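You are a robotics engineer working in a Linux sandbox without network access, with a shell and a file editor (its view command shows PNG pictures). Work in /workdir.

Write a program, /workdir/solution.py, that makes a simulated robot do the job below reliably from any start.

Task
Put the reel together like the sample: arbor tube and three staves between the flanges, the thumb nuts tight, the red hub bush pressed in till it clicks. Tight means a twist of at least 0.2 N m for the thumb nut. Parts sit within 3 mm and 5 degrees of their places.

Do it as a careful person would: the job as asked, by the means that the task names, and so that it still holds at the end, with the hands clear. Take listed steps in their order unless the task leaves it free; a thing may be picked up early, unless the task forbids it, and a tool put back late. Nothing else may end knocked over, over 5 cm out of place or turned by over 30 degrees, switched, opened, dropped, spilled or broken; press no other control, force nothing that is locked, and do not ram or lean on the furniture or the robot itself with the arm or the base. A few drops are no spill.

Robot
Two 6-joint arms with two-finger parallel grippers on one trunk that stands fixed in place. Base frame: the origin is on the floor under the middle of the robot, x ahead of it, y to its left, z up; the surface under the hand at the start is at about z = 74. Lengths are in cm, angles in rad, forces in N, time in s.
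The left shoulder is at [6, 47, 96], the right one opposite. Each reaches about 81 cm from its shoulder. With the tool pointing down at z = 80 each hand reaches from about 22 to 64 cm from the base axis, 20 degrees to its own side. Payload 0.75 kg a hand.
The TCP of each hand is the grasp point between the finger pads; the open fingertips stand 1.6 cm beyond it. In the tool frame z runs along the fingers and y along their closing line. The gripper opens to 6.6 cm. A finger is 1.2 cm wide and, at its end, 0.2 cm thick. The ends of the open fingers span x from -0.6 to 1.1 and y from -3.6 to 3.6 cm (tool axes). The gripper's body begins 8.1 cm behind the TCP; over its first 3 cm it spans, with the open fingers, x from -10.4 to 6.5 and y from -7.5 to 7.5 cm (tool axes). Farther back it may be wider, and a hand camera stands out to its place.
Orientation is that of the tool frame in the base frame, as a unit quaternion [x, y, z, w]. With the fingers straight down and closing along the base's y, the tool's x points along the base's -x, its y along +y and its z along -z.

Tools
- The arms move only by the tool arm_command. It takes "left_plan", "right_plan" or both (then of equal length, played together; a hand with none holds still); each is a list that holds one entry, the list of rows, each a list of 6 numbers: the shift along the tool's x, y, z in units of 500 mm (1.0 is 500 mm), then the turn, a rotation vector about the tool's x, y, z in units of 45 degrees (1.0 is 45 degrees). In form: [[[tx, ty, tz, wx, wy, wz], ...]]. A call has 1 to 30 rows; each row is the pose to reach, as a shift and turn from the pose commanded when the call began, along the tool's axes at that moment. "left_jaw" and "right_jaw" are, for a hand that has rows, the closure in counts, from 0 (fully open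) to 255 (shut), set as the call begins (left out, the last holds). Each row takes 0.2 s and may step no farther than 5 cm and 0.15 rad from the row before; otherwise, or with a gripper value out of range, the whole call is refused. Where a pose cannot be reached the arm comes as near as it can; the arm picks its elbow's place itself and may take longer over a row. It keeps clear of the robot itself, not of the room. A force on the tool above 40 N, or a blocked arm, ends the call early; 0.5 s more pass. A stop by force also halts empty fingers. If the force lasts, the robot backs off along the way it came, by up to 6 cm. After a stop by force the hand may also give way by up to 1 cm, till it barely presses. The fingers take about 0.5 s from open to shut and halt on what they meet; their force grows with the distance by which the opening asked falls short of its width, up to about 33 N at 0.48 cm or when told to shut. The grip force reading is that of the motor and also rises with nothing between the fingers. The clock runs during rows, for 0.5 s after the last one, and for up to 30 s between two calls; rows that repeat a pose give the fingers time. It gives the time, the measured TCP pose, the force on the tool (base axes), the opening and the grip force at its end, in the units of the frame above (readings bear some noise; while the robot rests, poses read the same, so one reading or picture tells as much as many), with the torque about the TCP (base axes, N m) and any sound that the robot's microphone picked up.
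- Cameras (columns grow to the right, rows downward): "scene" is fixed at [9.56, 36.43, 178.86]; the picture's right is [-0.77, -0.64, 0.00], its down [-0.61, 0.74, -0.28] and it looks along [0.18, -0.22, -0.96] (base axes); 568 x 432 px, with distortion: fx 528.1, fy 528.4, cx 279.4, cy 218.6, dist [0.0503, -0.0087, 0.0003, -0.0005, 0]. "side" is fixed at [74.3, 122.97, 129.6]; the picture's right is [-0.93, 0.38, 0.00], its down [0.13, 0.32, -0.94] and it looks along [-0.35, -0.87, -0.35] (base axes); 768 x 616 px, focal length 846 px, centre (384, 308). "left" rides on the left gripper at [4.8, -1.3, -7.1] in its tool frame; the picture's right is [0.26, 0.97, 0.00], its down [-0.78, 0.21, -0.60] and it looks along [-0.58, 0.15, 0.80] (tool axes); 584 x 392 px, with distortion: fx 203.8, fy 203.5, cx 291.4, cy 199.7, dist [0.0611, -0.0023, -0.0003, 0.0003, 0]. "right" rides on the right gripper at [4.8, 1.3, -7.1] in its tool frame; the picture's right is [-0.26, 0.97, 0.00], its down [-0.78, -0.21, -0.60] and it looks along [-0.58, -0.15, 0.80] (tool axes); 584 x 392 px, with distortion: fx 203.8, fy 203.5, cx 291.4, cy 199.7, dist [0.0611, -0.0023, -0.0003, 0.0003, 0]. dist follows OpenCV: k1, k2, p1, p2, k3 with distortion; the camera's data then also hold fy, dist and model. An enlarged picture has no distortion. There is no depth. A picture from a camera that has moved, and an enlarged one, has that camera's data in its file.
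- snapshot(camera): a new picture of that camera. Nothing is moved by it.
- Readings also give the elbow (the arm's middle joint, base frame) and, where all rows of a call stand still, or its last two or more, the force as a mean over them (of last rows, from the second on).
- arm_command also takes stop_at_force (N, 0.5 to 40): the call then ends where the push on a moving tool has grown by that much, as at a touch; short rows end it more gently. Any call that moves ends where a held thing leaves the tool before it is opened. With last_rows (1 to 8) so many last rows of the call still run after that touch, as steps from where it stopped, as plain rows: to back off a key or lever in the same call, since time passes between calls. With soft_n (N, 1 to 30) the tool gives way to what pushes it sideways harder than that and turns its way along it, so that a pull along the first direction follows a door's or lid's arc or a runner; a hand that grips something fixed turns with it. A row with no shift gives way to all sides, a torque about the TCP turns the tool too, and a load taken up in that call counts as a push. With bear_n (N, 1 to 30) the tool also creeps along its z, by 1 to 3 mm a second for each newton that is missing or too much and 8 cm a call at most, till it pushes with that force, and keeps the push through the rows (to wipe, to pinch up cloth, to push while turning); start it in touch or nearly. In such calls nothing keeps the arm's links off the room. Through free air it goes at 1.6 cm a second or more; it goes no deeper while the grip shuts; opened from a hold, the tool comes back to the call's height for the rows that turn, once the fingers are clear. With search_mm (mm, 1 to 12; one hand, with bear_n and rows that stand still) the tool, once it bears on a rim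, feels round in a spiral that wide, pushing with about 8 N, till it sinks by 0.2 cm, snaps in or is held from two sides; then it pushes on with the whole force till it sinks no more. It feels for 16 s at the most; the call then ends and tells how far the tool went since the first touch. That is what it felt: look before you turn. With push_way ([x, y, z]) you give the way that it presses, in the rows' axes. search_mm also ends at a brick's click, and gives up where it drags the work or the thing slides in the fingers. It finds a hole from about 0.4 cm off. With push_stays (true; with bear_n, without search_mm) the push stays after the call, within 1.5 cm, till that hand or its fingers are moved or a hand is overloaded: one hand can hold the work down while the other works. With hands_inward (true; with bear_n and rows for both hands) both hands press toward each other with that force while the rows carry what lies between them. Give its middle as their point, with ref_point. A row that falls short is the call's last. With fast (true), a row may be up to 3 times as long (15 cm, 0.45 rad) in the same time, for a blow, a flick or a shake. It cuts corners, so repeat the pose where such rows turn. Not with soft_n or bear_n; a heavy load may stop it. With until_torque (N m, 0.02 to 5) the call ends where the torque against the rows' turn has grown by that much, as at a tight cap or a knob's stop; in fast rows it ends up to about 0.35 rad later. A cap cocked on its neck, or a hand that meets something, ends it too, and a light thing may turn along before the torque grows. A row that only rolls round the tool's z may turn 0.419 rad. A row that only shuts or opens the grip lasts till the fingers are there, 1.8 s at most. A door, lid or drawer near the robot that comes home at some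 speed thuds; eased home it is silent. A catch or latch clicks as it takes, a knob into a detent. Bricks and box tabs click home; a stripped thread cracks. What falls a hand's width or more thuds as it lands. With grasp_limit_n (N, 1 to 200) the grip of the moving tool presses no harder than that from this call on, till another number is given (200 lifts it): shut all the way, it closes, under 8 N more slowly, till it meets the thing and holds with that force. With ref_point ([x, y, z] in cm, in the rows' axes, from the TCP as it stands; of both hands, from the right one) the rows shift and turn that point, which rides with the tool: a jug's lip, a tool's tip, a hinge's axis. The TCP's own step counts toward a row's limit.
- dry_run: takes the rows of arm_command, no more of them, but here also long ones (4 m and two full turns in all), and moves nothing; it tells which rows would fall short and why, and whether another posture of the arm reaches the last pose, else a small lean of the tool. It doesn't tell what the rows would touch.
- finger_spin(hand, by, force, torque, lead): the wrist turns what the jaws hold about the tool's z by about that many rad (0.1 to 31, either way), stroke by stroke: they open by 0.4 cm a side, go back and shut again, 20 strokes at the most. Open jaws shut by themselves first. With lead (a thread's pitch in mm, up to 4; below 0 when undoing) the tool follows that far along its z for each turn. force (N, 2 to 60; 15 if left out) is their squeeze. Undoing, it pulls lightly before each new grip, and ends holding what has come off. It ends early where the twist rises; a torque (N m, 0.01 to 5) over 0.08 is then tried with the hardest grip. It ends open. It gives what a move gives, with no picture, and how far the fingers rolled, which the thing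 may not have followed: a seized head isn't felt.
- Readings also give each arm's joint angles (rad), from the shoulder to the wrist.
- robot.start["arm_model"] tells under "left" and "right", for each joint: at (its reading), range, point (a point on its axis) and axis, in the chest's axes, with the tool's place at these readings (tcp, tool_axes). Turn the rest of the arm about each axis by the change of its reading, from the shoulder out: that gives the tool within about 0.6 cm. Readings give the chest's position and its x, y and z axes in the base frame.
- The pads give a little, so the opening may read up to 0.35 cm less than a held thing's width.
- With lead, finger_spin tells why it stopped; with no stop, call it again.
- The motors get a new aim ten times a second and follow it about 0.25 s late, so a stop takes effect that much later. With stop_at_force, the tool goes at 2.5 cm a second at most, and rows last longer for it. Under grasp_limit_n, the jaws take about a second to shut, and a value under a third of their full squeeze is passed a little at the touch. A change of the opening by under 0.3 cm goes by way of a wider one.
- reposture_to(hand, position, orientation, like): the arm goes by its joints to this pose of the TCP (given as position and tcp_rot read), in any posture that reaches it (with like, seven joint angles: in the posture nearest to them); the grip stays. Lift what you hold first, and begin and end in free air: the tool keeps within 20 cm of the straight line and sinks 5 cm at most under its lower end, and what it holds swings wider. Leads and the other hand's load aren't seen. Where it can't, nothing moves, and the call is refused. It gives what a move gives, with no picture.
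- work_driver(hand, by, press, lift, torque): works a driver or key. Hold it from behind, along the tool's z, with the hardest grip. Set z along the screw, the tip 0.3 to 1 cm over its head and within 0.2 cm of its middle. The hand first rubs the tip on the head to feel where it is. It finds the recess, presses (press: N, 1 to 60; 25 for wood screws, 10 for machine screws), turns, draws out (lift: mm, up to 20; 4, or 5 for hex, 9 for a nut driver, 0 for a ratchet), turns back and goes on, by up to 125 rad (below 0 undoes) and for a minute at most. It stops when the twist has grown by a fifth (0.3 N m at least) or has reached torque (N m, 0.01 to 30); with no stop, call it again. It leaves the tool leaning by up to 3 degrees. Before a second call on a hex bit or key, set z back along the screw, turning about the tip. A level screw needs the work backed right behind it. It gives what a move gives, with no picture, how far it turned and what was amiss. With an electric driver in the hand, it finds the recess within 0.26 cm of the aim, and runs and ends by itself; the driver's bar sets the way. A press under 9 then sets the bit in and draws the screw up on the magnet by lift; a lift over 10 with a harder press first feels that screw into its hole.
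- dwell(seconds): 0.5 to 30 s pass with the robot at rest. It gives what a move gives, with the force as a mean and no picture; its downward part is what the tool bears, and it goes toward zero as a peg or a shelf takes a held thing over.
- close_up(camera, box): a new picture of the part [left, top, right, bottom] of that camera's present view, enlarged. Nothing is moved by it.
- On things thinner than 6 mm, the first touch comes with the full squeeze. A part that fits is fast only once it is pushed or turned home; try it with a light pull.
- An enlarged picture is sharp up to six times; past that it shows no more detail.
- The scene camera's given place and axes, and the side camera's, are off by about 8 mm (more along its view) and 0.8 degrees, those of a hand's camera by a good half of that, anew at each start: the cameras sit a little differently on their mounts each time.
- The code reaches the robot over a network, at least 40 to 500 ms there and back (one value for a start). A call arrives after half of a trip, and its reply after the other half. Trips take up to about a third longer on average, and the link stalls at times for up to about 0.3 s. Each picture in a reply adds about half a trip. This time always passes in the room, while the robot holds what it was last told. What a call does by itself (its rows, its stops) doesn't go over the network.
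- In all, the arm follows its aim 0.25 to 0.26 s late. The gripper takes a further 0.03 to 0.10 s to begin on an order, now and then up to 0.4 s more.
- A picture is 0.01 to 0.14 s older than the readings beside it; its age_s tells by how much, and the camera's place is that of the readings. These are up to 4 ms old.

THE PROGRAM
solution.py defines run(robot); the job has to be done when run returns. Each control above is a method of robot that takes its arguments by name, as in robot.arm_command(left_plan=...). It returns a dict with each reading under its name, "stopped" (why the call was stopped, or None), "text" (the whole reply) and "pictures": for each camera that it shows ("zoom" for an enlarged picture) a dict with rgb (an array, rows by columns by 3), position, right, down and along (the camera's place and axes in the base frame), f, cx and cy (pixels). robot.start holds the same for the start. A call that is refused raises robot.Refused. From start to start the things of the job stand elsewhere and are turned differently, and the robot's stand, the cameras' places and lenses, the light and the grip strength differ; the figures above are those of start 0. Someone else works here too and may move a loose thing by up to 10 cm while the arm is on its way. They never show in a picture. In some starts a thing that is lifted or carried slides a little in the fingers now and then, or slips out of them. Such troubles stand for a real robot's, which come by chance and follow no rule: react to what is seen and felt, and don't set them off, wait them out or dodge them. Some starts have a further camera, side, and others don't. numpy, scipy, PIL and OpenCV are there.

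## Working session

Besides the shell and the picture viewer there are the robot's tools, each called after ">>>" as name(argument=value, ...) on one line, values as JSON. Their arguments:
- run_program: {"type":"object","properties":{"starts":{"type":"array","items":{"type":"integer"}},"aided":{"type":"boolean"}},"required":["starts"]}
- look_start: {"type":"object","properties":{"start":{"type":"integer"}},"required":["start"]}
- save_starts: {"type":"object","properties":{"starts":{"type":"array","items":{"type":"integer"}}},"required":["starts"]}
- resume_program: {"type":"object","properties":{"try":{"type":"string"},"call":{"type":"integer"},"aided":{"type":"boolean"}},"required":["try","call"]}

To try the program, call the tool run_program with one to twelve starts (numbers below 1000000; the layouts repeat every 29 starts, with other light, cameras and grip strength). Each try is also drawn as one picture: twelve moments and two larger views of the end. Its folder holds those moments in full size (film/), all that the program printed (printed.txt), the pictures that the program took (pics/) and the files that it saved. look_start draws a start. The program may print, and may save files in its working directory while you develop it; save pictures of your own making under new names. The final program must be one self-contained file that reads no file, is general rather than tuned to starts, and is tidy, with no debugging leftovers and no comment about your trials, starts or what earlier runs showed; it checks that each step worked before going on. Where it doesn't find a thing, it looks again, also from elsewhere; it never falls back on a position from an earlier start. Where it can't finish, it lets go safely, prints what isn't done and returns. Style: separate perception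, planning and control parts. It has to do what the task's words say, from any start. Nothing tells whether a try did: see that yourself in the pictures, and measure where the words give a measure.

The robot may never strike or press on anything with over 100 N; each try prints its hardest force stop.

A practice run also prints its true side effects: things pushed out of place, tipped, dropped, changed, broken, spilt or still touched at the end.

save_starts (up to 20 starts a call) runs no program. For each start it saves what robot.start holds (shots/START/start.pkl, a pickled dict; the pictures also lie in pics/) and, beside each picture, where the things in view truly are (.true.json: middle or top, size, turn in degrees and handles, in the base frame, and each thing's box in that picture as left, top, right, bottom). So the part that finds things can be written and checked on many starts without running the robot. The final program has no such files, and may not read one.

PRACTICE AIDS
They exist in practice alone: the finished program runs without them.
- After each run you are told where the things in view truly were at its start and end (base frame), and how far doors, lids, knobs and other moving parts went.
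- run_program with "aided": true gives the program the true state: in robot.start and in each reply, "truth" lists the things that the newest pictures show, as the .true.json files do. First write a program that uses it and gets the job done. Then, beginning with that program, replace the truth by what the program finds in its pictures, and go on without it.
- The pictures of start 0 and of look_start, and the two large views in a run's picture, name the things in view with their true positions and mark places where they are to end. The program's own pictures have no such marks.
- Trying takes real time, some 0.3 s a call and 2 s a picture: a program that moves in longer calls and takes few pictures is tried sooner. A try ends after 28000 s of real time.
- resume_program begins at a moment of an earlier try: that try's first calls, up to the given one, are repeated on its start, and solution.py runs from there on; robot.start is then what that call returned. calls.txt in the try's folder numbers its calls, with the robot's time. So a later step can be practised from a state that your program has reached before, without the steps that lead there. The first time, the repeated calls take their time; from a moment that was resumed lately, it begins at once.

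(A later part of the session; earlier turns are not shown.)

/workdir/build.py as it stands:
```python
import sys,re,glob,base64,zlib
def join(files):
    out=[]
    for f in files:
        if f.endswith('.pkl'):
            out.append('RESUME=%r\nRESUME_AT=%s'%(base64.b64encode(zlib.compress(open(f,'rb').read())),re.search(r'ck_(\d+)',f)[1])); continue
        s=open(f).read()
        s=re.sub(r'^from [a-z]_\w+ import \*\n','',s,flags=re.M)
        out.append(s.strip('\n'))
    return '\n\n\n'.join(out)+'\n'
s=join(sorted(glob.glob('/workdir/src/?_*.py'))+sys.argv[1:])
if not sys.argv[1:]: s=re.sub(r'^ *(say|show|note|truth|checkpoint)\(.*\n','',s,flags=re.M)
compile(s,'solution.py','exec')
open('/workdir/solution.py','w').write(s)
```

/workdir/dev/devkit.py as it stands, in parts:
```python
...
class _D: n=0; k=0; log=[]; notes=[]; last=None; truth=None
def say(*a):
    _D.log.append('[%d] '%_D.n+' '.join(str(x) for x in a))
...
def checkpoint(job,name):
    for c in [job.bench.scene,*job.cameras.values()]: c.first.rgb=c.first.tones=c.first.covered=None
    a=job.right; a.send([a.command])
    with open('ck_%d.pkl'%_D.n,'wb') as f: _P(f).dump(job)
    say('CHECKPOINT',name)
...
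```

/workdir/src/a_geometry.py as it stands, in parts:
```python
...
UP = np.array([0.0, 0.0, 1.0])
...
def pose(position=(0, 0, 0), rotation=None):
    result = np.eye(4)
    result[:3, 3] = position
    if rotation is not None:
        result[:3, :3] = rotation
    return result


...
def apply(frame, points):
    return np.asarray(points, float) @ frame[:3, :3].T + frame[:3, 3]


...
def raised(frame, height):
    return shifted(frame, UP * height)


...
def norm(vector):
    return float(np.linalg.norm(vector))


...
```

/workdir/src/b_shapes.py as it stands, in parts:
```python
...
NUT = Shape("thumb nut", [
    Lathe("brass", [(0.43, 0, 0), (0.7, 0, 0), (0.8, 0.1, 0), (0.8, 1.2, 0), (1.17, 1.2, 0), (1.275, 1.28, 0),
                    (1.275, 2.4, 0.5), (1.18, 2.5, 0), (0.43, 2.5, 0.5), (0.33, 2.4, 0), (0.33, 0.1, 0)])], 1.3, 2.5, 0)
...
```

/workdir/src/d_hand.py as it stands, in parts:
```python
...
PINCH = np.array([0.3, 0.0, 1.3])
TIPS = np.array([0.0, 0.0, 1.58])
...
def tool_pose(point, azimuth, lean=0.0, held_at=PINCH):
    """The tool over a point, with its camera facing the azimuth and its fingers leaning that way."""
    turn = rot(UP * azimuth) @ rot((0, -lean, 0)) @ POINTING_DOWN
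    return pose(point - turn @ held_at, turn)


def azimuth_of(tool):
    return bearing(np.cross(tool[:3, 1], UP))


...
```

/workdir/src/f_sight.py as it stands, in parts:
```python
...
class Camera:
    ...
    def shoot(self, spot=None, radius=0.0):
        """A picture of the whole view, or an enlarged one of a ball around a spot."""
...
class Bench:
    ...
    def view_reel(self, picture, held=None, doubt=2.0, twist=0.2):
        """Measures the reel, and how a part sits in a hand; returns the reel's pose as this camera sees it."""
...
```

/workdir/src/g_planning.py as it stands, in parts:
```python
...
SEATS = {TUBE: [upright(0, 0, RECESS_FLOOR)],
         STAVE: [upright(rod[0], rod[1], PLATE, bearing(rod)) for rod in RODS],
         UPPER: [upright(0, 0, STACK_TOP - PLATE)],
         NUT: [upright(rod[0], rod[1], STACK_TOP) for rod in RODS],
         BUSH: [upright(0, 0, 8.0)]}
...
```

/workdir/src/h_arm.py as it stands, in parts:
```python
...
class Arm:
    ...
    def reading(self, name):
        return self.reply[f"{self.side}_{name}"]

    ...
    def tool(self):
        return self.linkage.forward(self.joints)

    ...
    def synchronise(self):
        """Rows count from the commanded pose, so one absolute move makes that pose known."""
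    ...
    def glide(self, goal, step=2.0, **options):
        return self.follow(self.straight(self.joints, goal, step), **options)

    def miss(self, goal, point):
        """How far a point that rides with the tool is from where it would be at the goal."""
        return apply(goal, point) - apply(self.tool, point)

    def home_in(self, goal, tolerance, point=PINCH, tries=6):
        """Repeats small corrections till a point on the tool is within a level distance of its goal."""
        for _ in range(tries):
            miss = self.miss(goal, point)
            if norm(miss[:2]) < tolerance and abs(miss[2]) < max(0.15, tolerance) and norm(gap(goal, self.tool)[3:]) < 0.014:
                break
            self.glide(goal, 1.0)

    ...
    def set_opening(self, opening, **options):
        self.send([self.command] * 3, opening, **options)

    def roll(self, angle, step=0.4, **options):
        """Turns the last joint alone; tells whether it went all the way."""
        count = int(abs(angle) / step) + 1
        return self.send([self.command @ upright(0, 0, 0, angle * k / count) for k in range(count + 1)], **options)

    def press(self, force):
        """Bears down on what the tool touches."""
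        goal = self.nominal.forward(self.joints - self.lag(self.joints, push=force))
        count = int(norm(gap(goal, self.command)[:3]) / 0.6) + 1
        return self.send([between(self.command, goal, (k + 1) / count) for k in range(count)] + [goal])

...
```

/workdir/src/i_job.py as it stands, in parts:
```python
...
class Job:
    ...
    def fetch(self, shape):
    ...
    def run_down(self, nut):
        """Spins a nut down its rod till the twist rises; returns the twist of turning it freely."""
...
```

```bash
cd /workdir && cat > dev/m2.py <<'EOF'
def main(robot,job):
    arm=job.right; cam=job.cameras[arm]; bench=job.bench
    nut=[p for p in bench.parts if p.grip is not None][0]; nut.grip=None; arm.load=0
    nut.seat=min(SEATS[NUT],key=lambda s:norm((bench.reel.pose@s)[:3,3]-arm.tool[:3,3]))
    def tr(): 
        cam.shoot(apply(arm.tool,PINCH),8); t=[t for t in _D.truth if 'upper' in t['name'] or ('nut' in t['name'] and t['centre'][2]>80)]
        say('     TRUE',t[0]['centre'],t[0]['yaw'],'rel',(t[1]['yaw']-t[0]['yaw']+180)%360-180)
    arm.roll(2.3,.2); arm.set_opening(3.4); arm.glide(raised(arm.tool,3)); arm.synchronise(); arm.trim[:]=0
    for x,h,f in ((.3,.9,9),(.15,.9,9),(0,.9,9),(.3,1.3,9),(.3,.6,9),(.2,.9,13)):
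        arm.glide(raised(arm.tool,1),.5); arm.roll(-arm.joints[5])
        for k in range(2):
            reel=bench.view_reel(cam.shoot()); P=TIPS+[x,0,0]
            goal=tool_pose(apply(reel@nut.seat,UP*h),azimuth_of(arm.tool),0,P); arm.home_in(goal,.06,P)
        say('VARIANT',x,h,f,'miss',(goal[:3,:3].T@arm.miss(goal,P)).round(2)); tr()
        arm.set_opening(0); arm.press(f); out=[]
        for k in range(7):
            arm.roll(.22); out.append((arm.twist,arm.opening,*(goal[:3,:3].T@arm.miss(goal,P)).round(2),arm.reading('wrist_force')[2]))
        say('\n',np.array(out).T); tr()
        arm.roll(-1.5,.2); tr(); arm.press(0); arm.set_opening(3.4)
EOF
python build.py dev/devkit.py dev/m2.py runs/017_start6/ck_313.pkl
```

```text
(no output)
```

>>> resume_program(try="017_start6", call=313, aided=true)

```text
start 6: the program ran to its end; ended at 889 s after 140 calls; force stops 0; side effects: none; picture: runs/023_start6/film.png
truly, at the start (base frame, cm): lower reel flange middle [51.2, -1.5, 78.6], turned -77.0 degrees; arbor tube middle [40.1, -22.9, 77.6], turned -80.0 degrees; upper reel flange middle [48.1, 28.0, 75.3], turned -42.0 degrees; barrel stave middle [62.9, -19.5, 77.0], turned -100.0 degrees; barrel stave middle [54.8, -25.6, 77.0], turned -86.0 degrees; barrel stave middle [57.9, -33.2, 77.0], turned -105.0 degrees; hub bush middle [31.2, 12.2, 75.2], turned -104.0 degrees; thumb nut middle [33.1, -30.5, 75.2], turned -75.0 degrees; thumb nut middle [42.0, -33.0, 75.2], turned -93.0 degrees; thumb nut middle [31.9, -35.7, 75.2], turned -124.0 degrees
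truly, at the end (base frame, cm): lower reel flange middle [39.7, -10.0, 78.6], turned -101.0 degrees; arbor tube middle [39.8, -10.0, 78.1], turned -60.0 degrees; upper reel flange middle [39.7, -10.0, 82.1], turned -101.0 degrees; barrel stave middle [44.3, -10.9, 77.9], turned -12.0 degrees; barrel stave middle [36.7, -13.4, 77.9], turned -132.0 degrees; hub bush middle [31.2, 12.2, 75.2], turned -104.0 degrees; thumb nut middle [33.1, -30.5, 75.2], turned -75.0 degrees; thumb nut middle [42.0, -33.0, 75.2], turned -93.0 degrees; thumb nut middle [38.1, -5.2, 83.1], turned -56.0 degrees; sample reel middle [81.8, -4.5, 79.3], turned -90.0 degrees
[451]      TRUE [39.7, -10.0, 82.1] -101.0 rel 45.0
```

```bash
cd /workdir && ./L | cut -c1-200 | grep -v ' reel '
```

```text
/workdir/runs/023_start6
[326] VARIANT 0.3 0.9 9 miss [ 0.04 -0.01  0.07]
[327]      TRUE [40.0, -9.9, 82.2] -101.0 rel -14.0
[336] 
 [[ 0.14  0.29  0.29  0.21  0.26  0.29  0.12]
 [ 2.46  2.46  2.52  2.54  2.46  2.51  2.48]
 [ 0.06  0.06  0.01  0.03  0.02  0.07  0.08]
 [ 0.    0.02  0.02  0.03  0.06 -0.03 -0.02]
 [ 0.06  0.06  0.02 -0.08 -0.17 -0.24 -0.34]
 [ 9.    6.2   6.6   5.3   5.7   5.6   5.6 ]]
[337]      TRUE [39.9, -9.8, 82.1] -102.0 rel -44.0
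[339]      TRUE [39.9, -9.9, 82.1] -102.0 rel 43.0
[347] VARIANT 0.15 0.9 9 miss [ 0.01 -0.01 -0.03]
[348]      TRUE [39.9, -9.9, 82.1] -102.0 rel 43.0
[357] 
 [[ 0.04  0.06  0.07  0.12  0.09  0.15  0.31]
 [ 2.46  2.46  2.46  2.45  2.45  2.46  2.46]
 [-0.13 -0.13 -0.14 -0.14 -0.13 -0.13 -0.13]
 [-0.05 -0.06 -0.05 -0.04 -0.04 -0.04 -0.02]
 [-0.   -0.01 -0.03 -0.08 -0.07 -0.1  -0.15]
 [ 8.7  10.8   7.2   5.8   7.9   6.8   8.5 ]]
[358]      TRUE [39.8, -9.9, 82.1] -102.0 rel -37.0
[360]      TRUE [39.8, -9.9, 82.1] -102.0 rel 46.0
[368] VARIANT 0 0.9 9 miss [ 0.04 -0.04  0.04]
[369]      TRUE [39.8, -9.9, 82.1] -102.0 rel 46.0
[378] 
 [[ 0.06  0.09  0.07  0.04  0.13  0.2   0.27]
 [ 2.44  2.44  2.44  2.44  2.44  2.44  2.46]
 [-0.06 -0.06 -0.06 -0.06 -0.06 -0.07 -0.07]
 [ 0.   -0.    0.   -0.   -0.01 -0.02 -0.02]
 [ 0.08  0.08  0.07  0.07  0.06  0.06  0.03]
 [ 8.8   6.7   7.2   7.9   6.    5.8   5.7 ]]
[379]      TRUE [39.8, -10.0, 82.1] -101.0 rel -37.0
[381]      TRUE [39.8, -10.0, 82.1] -101.0 rel 45.0
[388] VARIANT 0.3 1.3 9 miss [ 0.02 -0.04  0.01]
[389]      TRUE [39.8, -10.0, 82.1] -101.0 rel 46.0
[398] 
 [[ 0.06  0.07  0.07  0.1   0.18  0.22  0.27]
 [ 2.45  2.45  2.45  2.45  2.46  2.45  2.45]
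 [-0.02 -0.01 -0.   -0.03 -0.02 -0.    0.01]
 [-0.04 -0.03 -0.03 -0.03 -0.02 -0.01 -0.02]
 [ 0.01  0.01 -0.01 -0.   -0.02 -0.03 -0.05]
 [ 8.1  10.4   9.8   8.7  11.6  10.7   8.5 ]]
[399]      TRUE [39.8, -10.0, 82.1] -101.0 rel -38.0
[401]      TRUE [39.8, -10.0, 82.1] -101.0 rel 45.0
[413] VARIANT 0.3 0.6 9 miss [ 0.01 -0.04 -0.04]
[414]      TRUE [39.8, -10.0, 82.1] -101.0 rel 46.0
[423] 
 [[ 0.06  0.08  0.1   0.13  0.13  0.22  0.3 ]
 [ 2.47  2.47  2.47  2.47  2.47  2.47  2.47]
 [-0.02 -0.01 -0.02  0.    0.01  0.02  0.02]
 [-0.02 -0.01 -0.03 -0.04 -0.02  0.01  0.  ]
 [-0.02 -0.02 -0.02 -0.04 -0.06 -0.11 -0.14]
 [ 7.2   7.6   7.7   8.3  10.3  12.    6.1 ]]
[424]      TRUE [39.8, -10.0, 82.1] -101.0 rel -38.0
[426]      TRUE [39.8, -10.0, 82.1] -101.0 rel 45.0
[438] VARIANT 0.2 0.9 13 miss [ 0.02 -0.03  0.02]
[439]      TRUE [39.8, -10.0, 82.1] -101.0 rel 45.0
[448] 
 [[ 0.09  0.09  0.08  0.11  0.18  0.2   0.32]
 [ 2.46  2.45  2.45  2.45  2.45  2.45  2.46]
 [-0.01 -0.02 -0.04 -0.04 -0.05 -0.06 -0.06]
 [-0.02  0.    0.04  0.04  0.02  0.02  0.05]
 [-0.05 -0.06 -0.1  -0.12 -0.13 -0.18 -0.27]
 [13.6  13.7  13.6  13.7  12.9  12.7  12.6 ]]
[449]      TRUE [39.7, -10.0, 82.1] -101.0 rel -36.0
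[451]      TRUE [39.7, -10.0, 82.1] -101.0 rel 45.0
```

```bash
cd /workdir && cat > dev/m2.py <<'EOF'
def main(robot,job):
    arm=job.right; cam=job.cameras[arm]; bench=job.bench
    nut=job.fetch(NUT); idle=job.run_down(nut); say('idle',idle)
    def tr(): 
        cam.shoot(apply(arm.tool,PINCH),8); u=[t for t in _D.truth if 'upper' in t['name']][0]; n=min([t for t in _D.truth if 'nut' in t['name']],key=lambda t:norm(t['centre']-nut.centre))
        return u['yaw'],(n['yaw']-u['yaw']+180)%360-180
    say('after stop',tr())
    arm.set_opening(3.4); checkpoint(job,'snug')
    for x,h,f in ((.15,.9,11),(0,.25,12),(0,.25,6),(0.2,.25,12),(0.2,0,12)):
        arm.glide(raised(arm.tool,1.3),.5); arm.roll(-1-arm.joints[5])
        for hh in (1.2,h):
            reel=bench.view_reel(cam.shoot()); P=TIPS+[x,0,0]
            goal=tool_pose(apply(reel@nut.seat,UP*hh),azimuth_of(arm.tool),0,P); arm.home_in(goal,.08,P)
        say('VARIANT',x,h,f,'miss',(goal[:3,:3].T@arm.miss(goal,P)).round(2),tr())
        arm.set_opening(0); say('w',arm.opening); arm.press(f); out=[]
        for k in range(6):
            arm.roll(.2); out.append((arm.twist,arm.opening,*(goal[:3,:3].T@arm.miss(goal,P)).round(2),arm.reading('wrist_force')[2],*tr()))
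        say('\n',np.array(out).T)
        arm.roll(-1.1,.2); arm.press(0); arm.set_opening(3.4)
EOF
python build.py dev/devkit.py dev/m2.py runs/022_start1/ck_489.pkl
```

```text
(no output)
```

>>> resume_program(try="022_start1", call=489, aided=true)

```text
start 1: the program ran to its end; ended at 1471 s after 208 calls; force stops 0; side effects: none; picture: runs/024_start1/film.png
truly, at the start (base frame, cm): lower reel flange middle [51.9, 11.0, 78.6], turned -96.0 degrees; arbor tube middle [32.7, -6.4, 77.6], turned -22.0 degrees; upper reel flange middle [48.6, 36.2, 75.3], turned -99.0 degrees; barrel stave middle [52.5, -9.6, 77.0], turned -160.0 degrees; barrel stave middle [58.4, -21.1, 77.0], turned -74.0 degrees; barrel stave middle [63.0, -31.0, 77.0], turned -84.0 degrees; hub bush middle [35.2, 14.9, 75.2], turned -124.0 degrees; thumb nut middle [43.8, -15.4, 75.2], turned -96.0 degrees; thumb nut middle [40.5, -20.4, 75.2], turned -96.0 degrees; thumb nut middle [34.8, -25.9, 75.2], turned -84.0 degrees
truly, at the end (base frame, cm): lower reel flange middle [33.1, -7.2, 78.6], turned -121.0 degrees; arbor tube middle [33.1, -7.1, 78.0], turned -49.0 degrees; upper reel flange middle [33.1, -7.1, 82.1], turned -121.0 degrees; barrel stave middle [33.2, -2.6, 77.9], turned 89.0 degrees; barrel stave middle [37.1, -9.5, 77.9], turned -30.0 degrees; barrel stave middle [29.1, -9.4, 77.9], turned -151.0 degrees; hub bush middle [35.2, 14.9, 75.2], turned -124.0 degrees; thumb nut middle [33.2, -2.2, 83.0], turned -92.0 degrees; thumb nut middle [40.5, -20.4, 75.2], turned -96.0 degrees; thumb nut middle [37.4, -9.7, 83.0], turned -128.0 degrees
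.06   -0.05   -0.04   -0.03   -0.01   -0.02]
 [   0.     -0.02   -0.03   -0.03   -0.06   -0.15]
 [  -0.03   -0.04   -0.05   -0.02   -0.03   -0.06]
 [  10.7    10.7    13.1    10.1    10.      8.6 ]
 [-121.   -121.   -121.   -121.   -121.   -121.  ]
 [  23.     12.      0.    -10.    -22.    -33.  ]]
```

```bash
cd /workdir && ./L | cut -c1-200 | grep -v ' reel ' | sed -n '/idle/,$p'
```

```text
[553] idle 0.08
[554] after stop (-118.0, -6.0)
[556] CHECKPOINT snug
[568] VARIANT 0.15 0.9 11 miss [ 0.02 -0.04 -0.02] (-118.0, -6.0)
[569] w 2.49
[582] 
 [[   0.11    0.36    0.39    0.14    0.34    0.57]
 [   2.47    2.44    2.44    2.45    2.42    2.38]
 [  -0.06   -0.14   -0.16   -0.29   -0.31   -0.18]
 [  -0.04   -0.06   -0.11   -0.35   -0.51   -0.46]
 [  -0.15   -0.24   -0.27   -0.29   -0.31   -0.35]
 [   8.9     7.2     9.1    11.4     9.     11.  ]
 [-118.   -118.   -118.   -118.   -118.   -119.  ]
 [  -6.     -9.    -17.    -17.    -18.    -22.  ]]
[599] VARIANT 0 0.25 12 miss [-0.07 -0.01 -0.11] (-119.0, 37.0)
[600] w 2.31
[613] 
 [[   0.06    0.14    0.2     0.36    0.41    0.59]
 [   2.31    2.31    2.3     2.3     2.25    2.24]
 [  -0.01   -0.      0.      0.      0.03    0.04]
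 [  -0.02   -0.02   -0.04   -0.05   -0.04   -0.05]
 [  -0.15   -0.16   -0.16   -0.16   -0.27   -0.27]
 [  11.8    14.5    13.7    12.9    11.4     9.5 ]
 [-119.   -119.   -119.   -119.   -119.   -119.  ]
 [  26.     15.      3.     -8.    -14.    -24.  ]]
[626] VARIANT 0 0.25 6 miss [ 0.05 -0.02 -0.05] (-119.0, 34.0)
[627] w 2.3
[640] 
 [[   0.1     0.14    0.22    0.34    0.43    0.51]
 [   2.3     2.29    2.29    2.29    2.29    2.26]
 [   0.06    0.05    0.06    0.05    0.05   -0.01]
 [   0.04    0.02    0.01    0.01    0.01    0.06]
 [  -0.08   -0.09   -0.09   -0.1    -0.1    -0.14]
 [   5.      5.5     5.3     5.2     3.4     4.6 ]
 [-119.   -119.   -119.   -119.   -119.   -124.  ]
 [  24.     12.      1.    -10.    -20.    -20.  ]]
[653] VARIANT 0.2 0.25 12 miss [-0.06  0.02  0.04] (-121.0, 37.0)
[654] w 2.46
[667] 
 [[   0.08    0.11    0.18    0.29    0.38    0.53]
 [   2.23    2.23    2.23    2.23    2.23    2.23]
 [  -0.06   -0.06   -0.05   -0.04   -0.02   -0.01]
 [  -0.05   -0.05   -0.08   -0.1    -0.11   -0.14]
 [  -0.23   -0.24   -0.24   -0.24   -0.25   -0.26]
 [   7.9    11.9     8.4     7.7     6.7     7.1 ]
 [-121.   -121.   -121.   -121.   -121.   -121.  ]
 [  32.     21.      9.     -2.    -14.    -23.  ]]
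[680] VARIANT 0.2 0 12 miss [-0.06  0.02 -0.01] (-121.0, 34.0)
[681] w 2.26
[694] 
 [[   0.13    0.14    0.28    0.36    0.28    0.26]
 [   2.26    2.26    2.26    2.26    2.27    2.27]
 [  -0.06   -0.05   -0.04   -0.03   -0.01   -0.02]
 [   0.     -0.02   -0.03   -0.03   -0.06   -0.15]
 [  -0.03   -0.04   -0.05   -0.02   -0.03   -0.06]
 [  10.7    10.7    13.1    10.1    10.      8.6 ]
 [-121.   -121.   -121.   -121.   -121.   -121.  ]
 [  23.     12.      0.    -10.    -22.    -33.  ]]
```

```bash
cd /workdir && ls && ls src dev && wc -l src/*.py && ls runs | tail -20
```

```text
L
V
build.py
dev
mont.py
pics
runs
shots
solution.py
src
start0
sub.py
truth.txt
truthlist.py
view
dev:
an1.py
an2.py
an4.py
an5.py
an6.py
an7.py
an8.py
cam1.py
cam2.py
col1.py
col2.py
det1.py
devkit.py
exp1.py
exp2.py
exp3.py
exp4.py
exp5.py
exp_base.py
fin0.py
fin1.py
fin2.py
geo1.py
kin0.py
logs.py
m1.py
m2.py
m3.py
off.py
old_arm.py
reach.py
t1.py
t2.py
viz.py

src:
a_geometry.py
b_shapes.py
c_fitting.py
d_hand.py
e_finding.py
f_sight.py
g_planning.py
h_arm.py
i_job.py
   99 src/a_geometry.py
  188 src/b_shapes.py
  307 src/c_fitting.py
  156 src/d_hand.py
  156 src/e_finding.py
  197 src/f_sight.py
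  154 src/g_planning.py
  177 src/h_arm.py
  295 src/i_job.py
 1729 total
010_start18
010_start23
010_start6
011_start6
012_start6
013_start6
014_start6
015_start6
016_start6
017_start6
018_start6
019_start6
020_start0
020_start1
020_start2
021_start1
022_start1
022_start3
023_start6
024_start1
```

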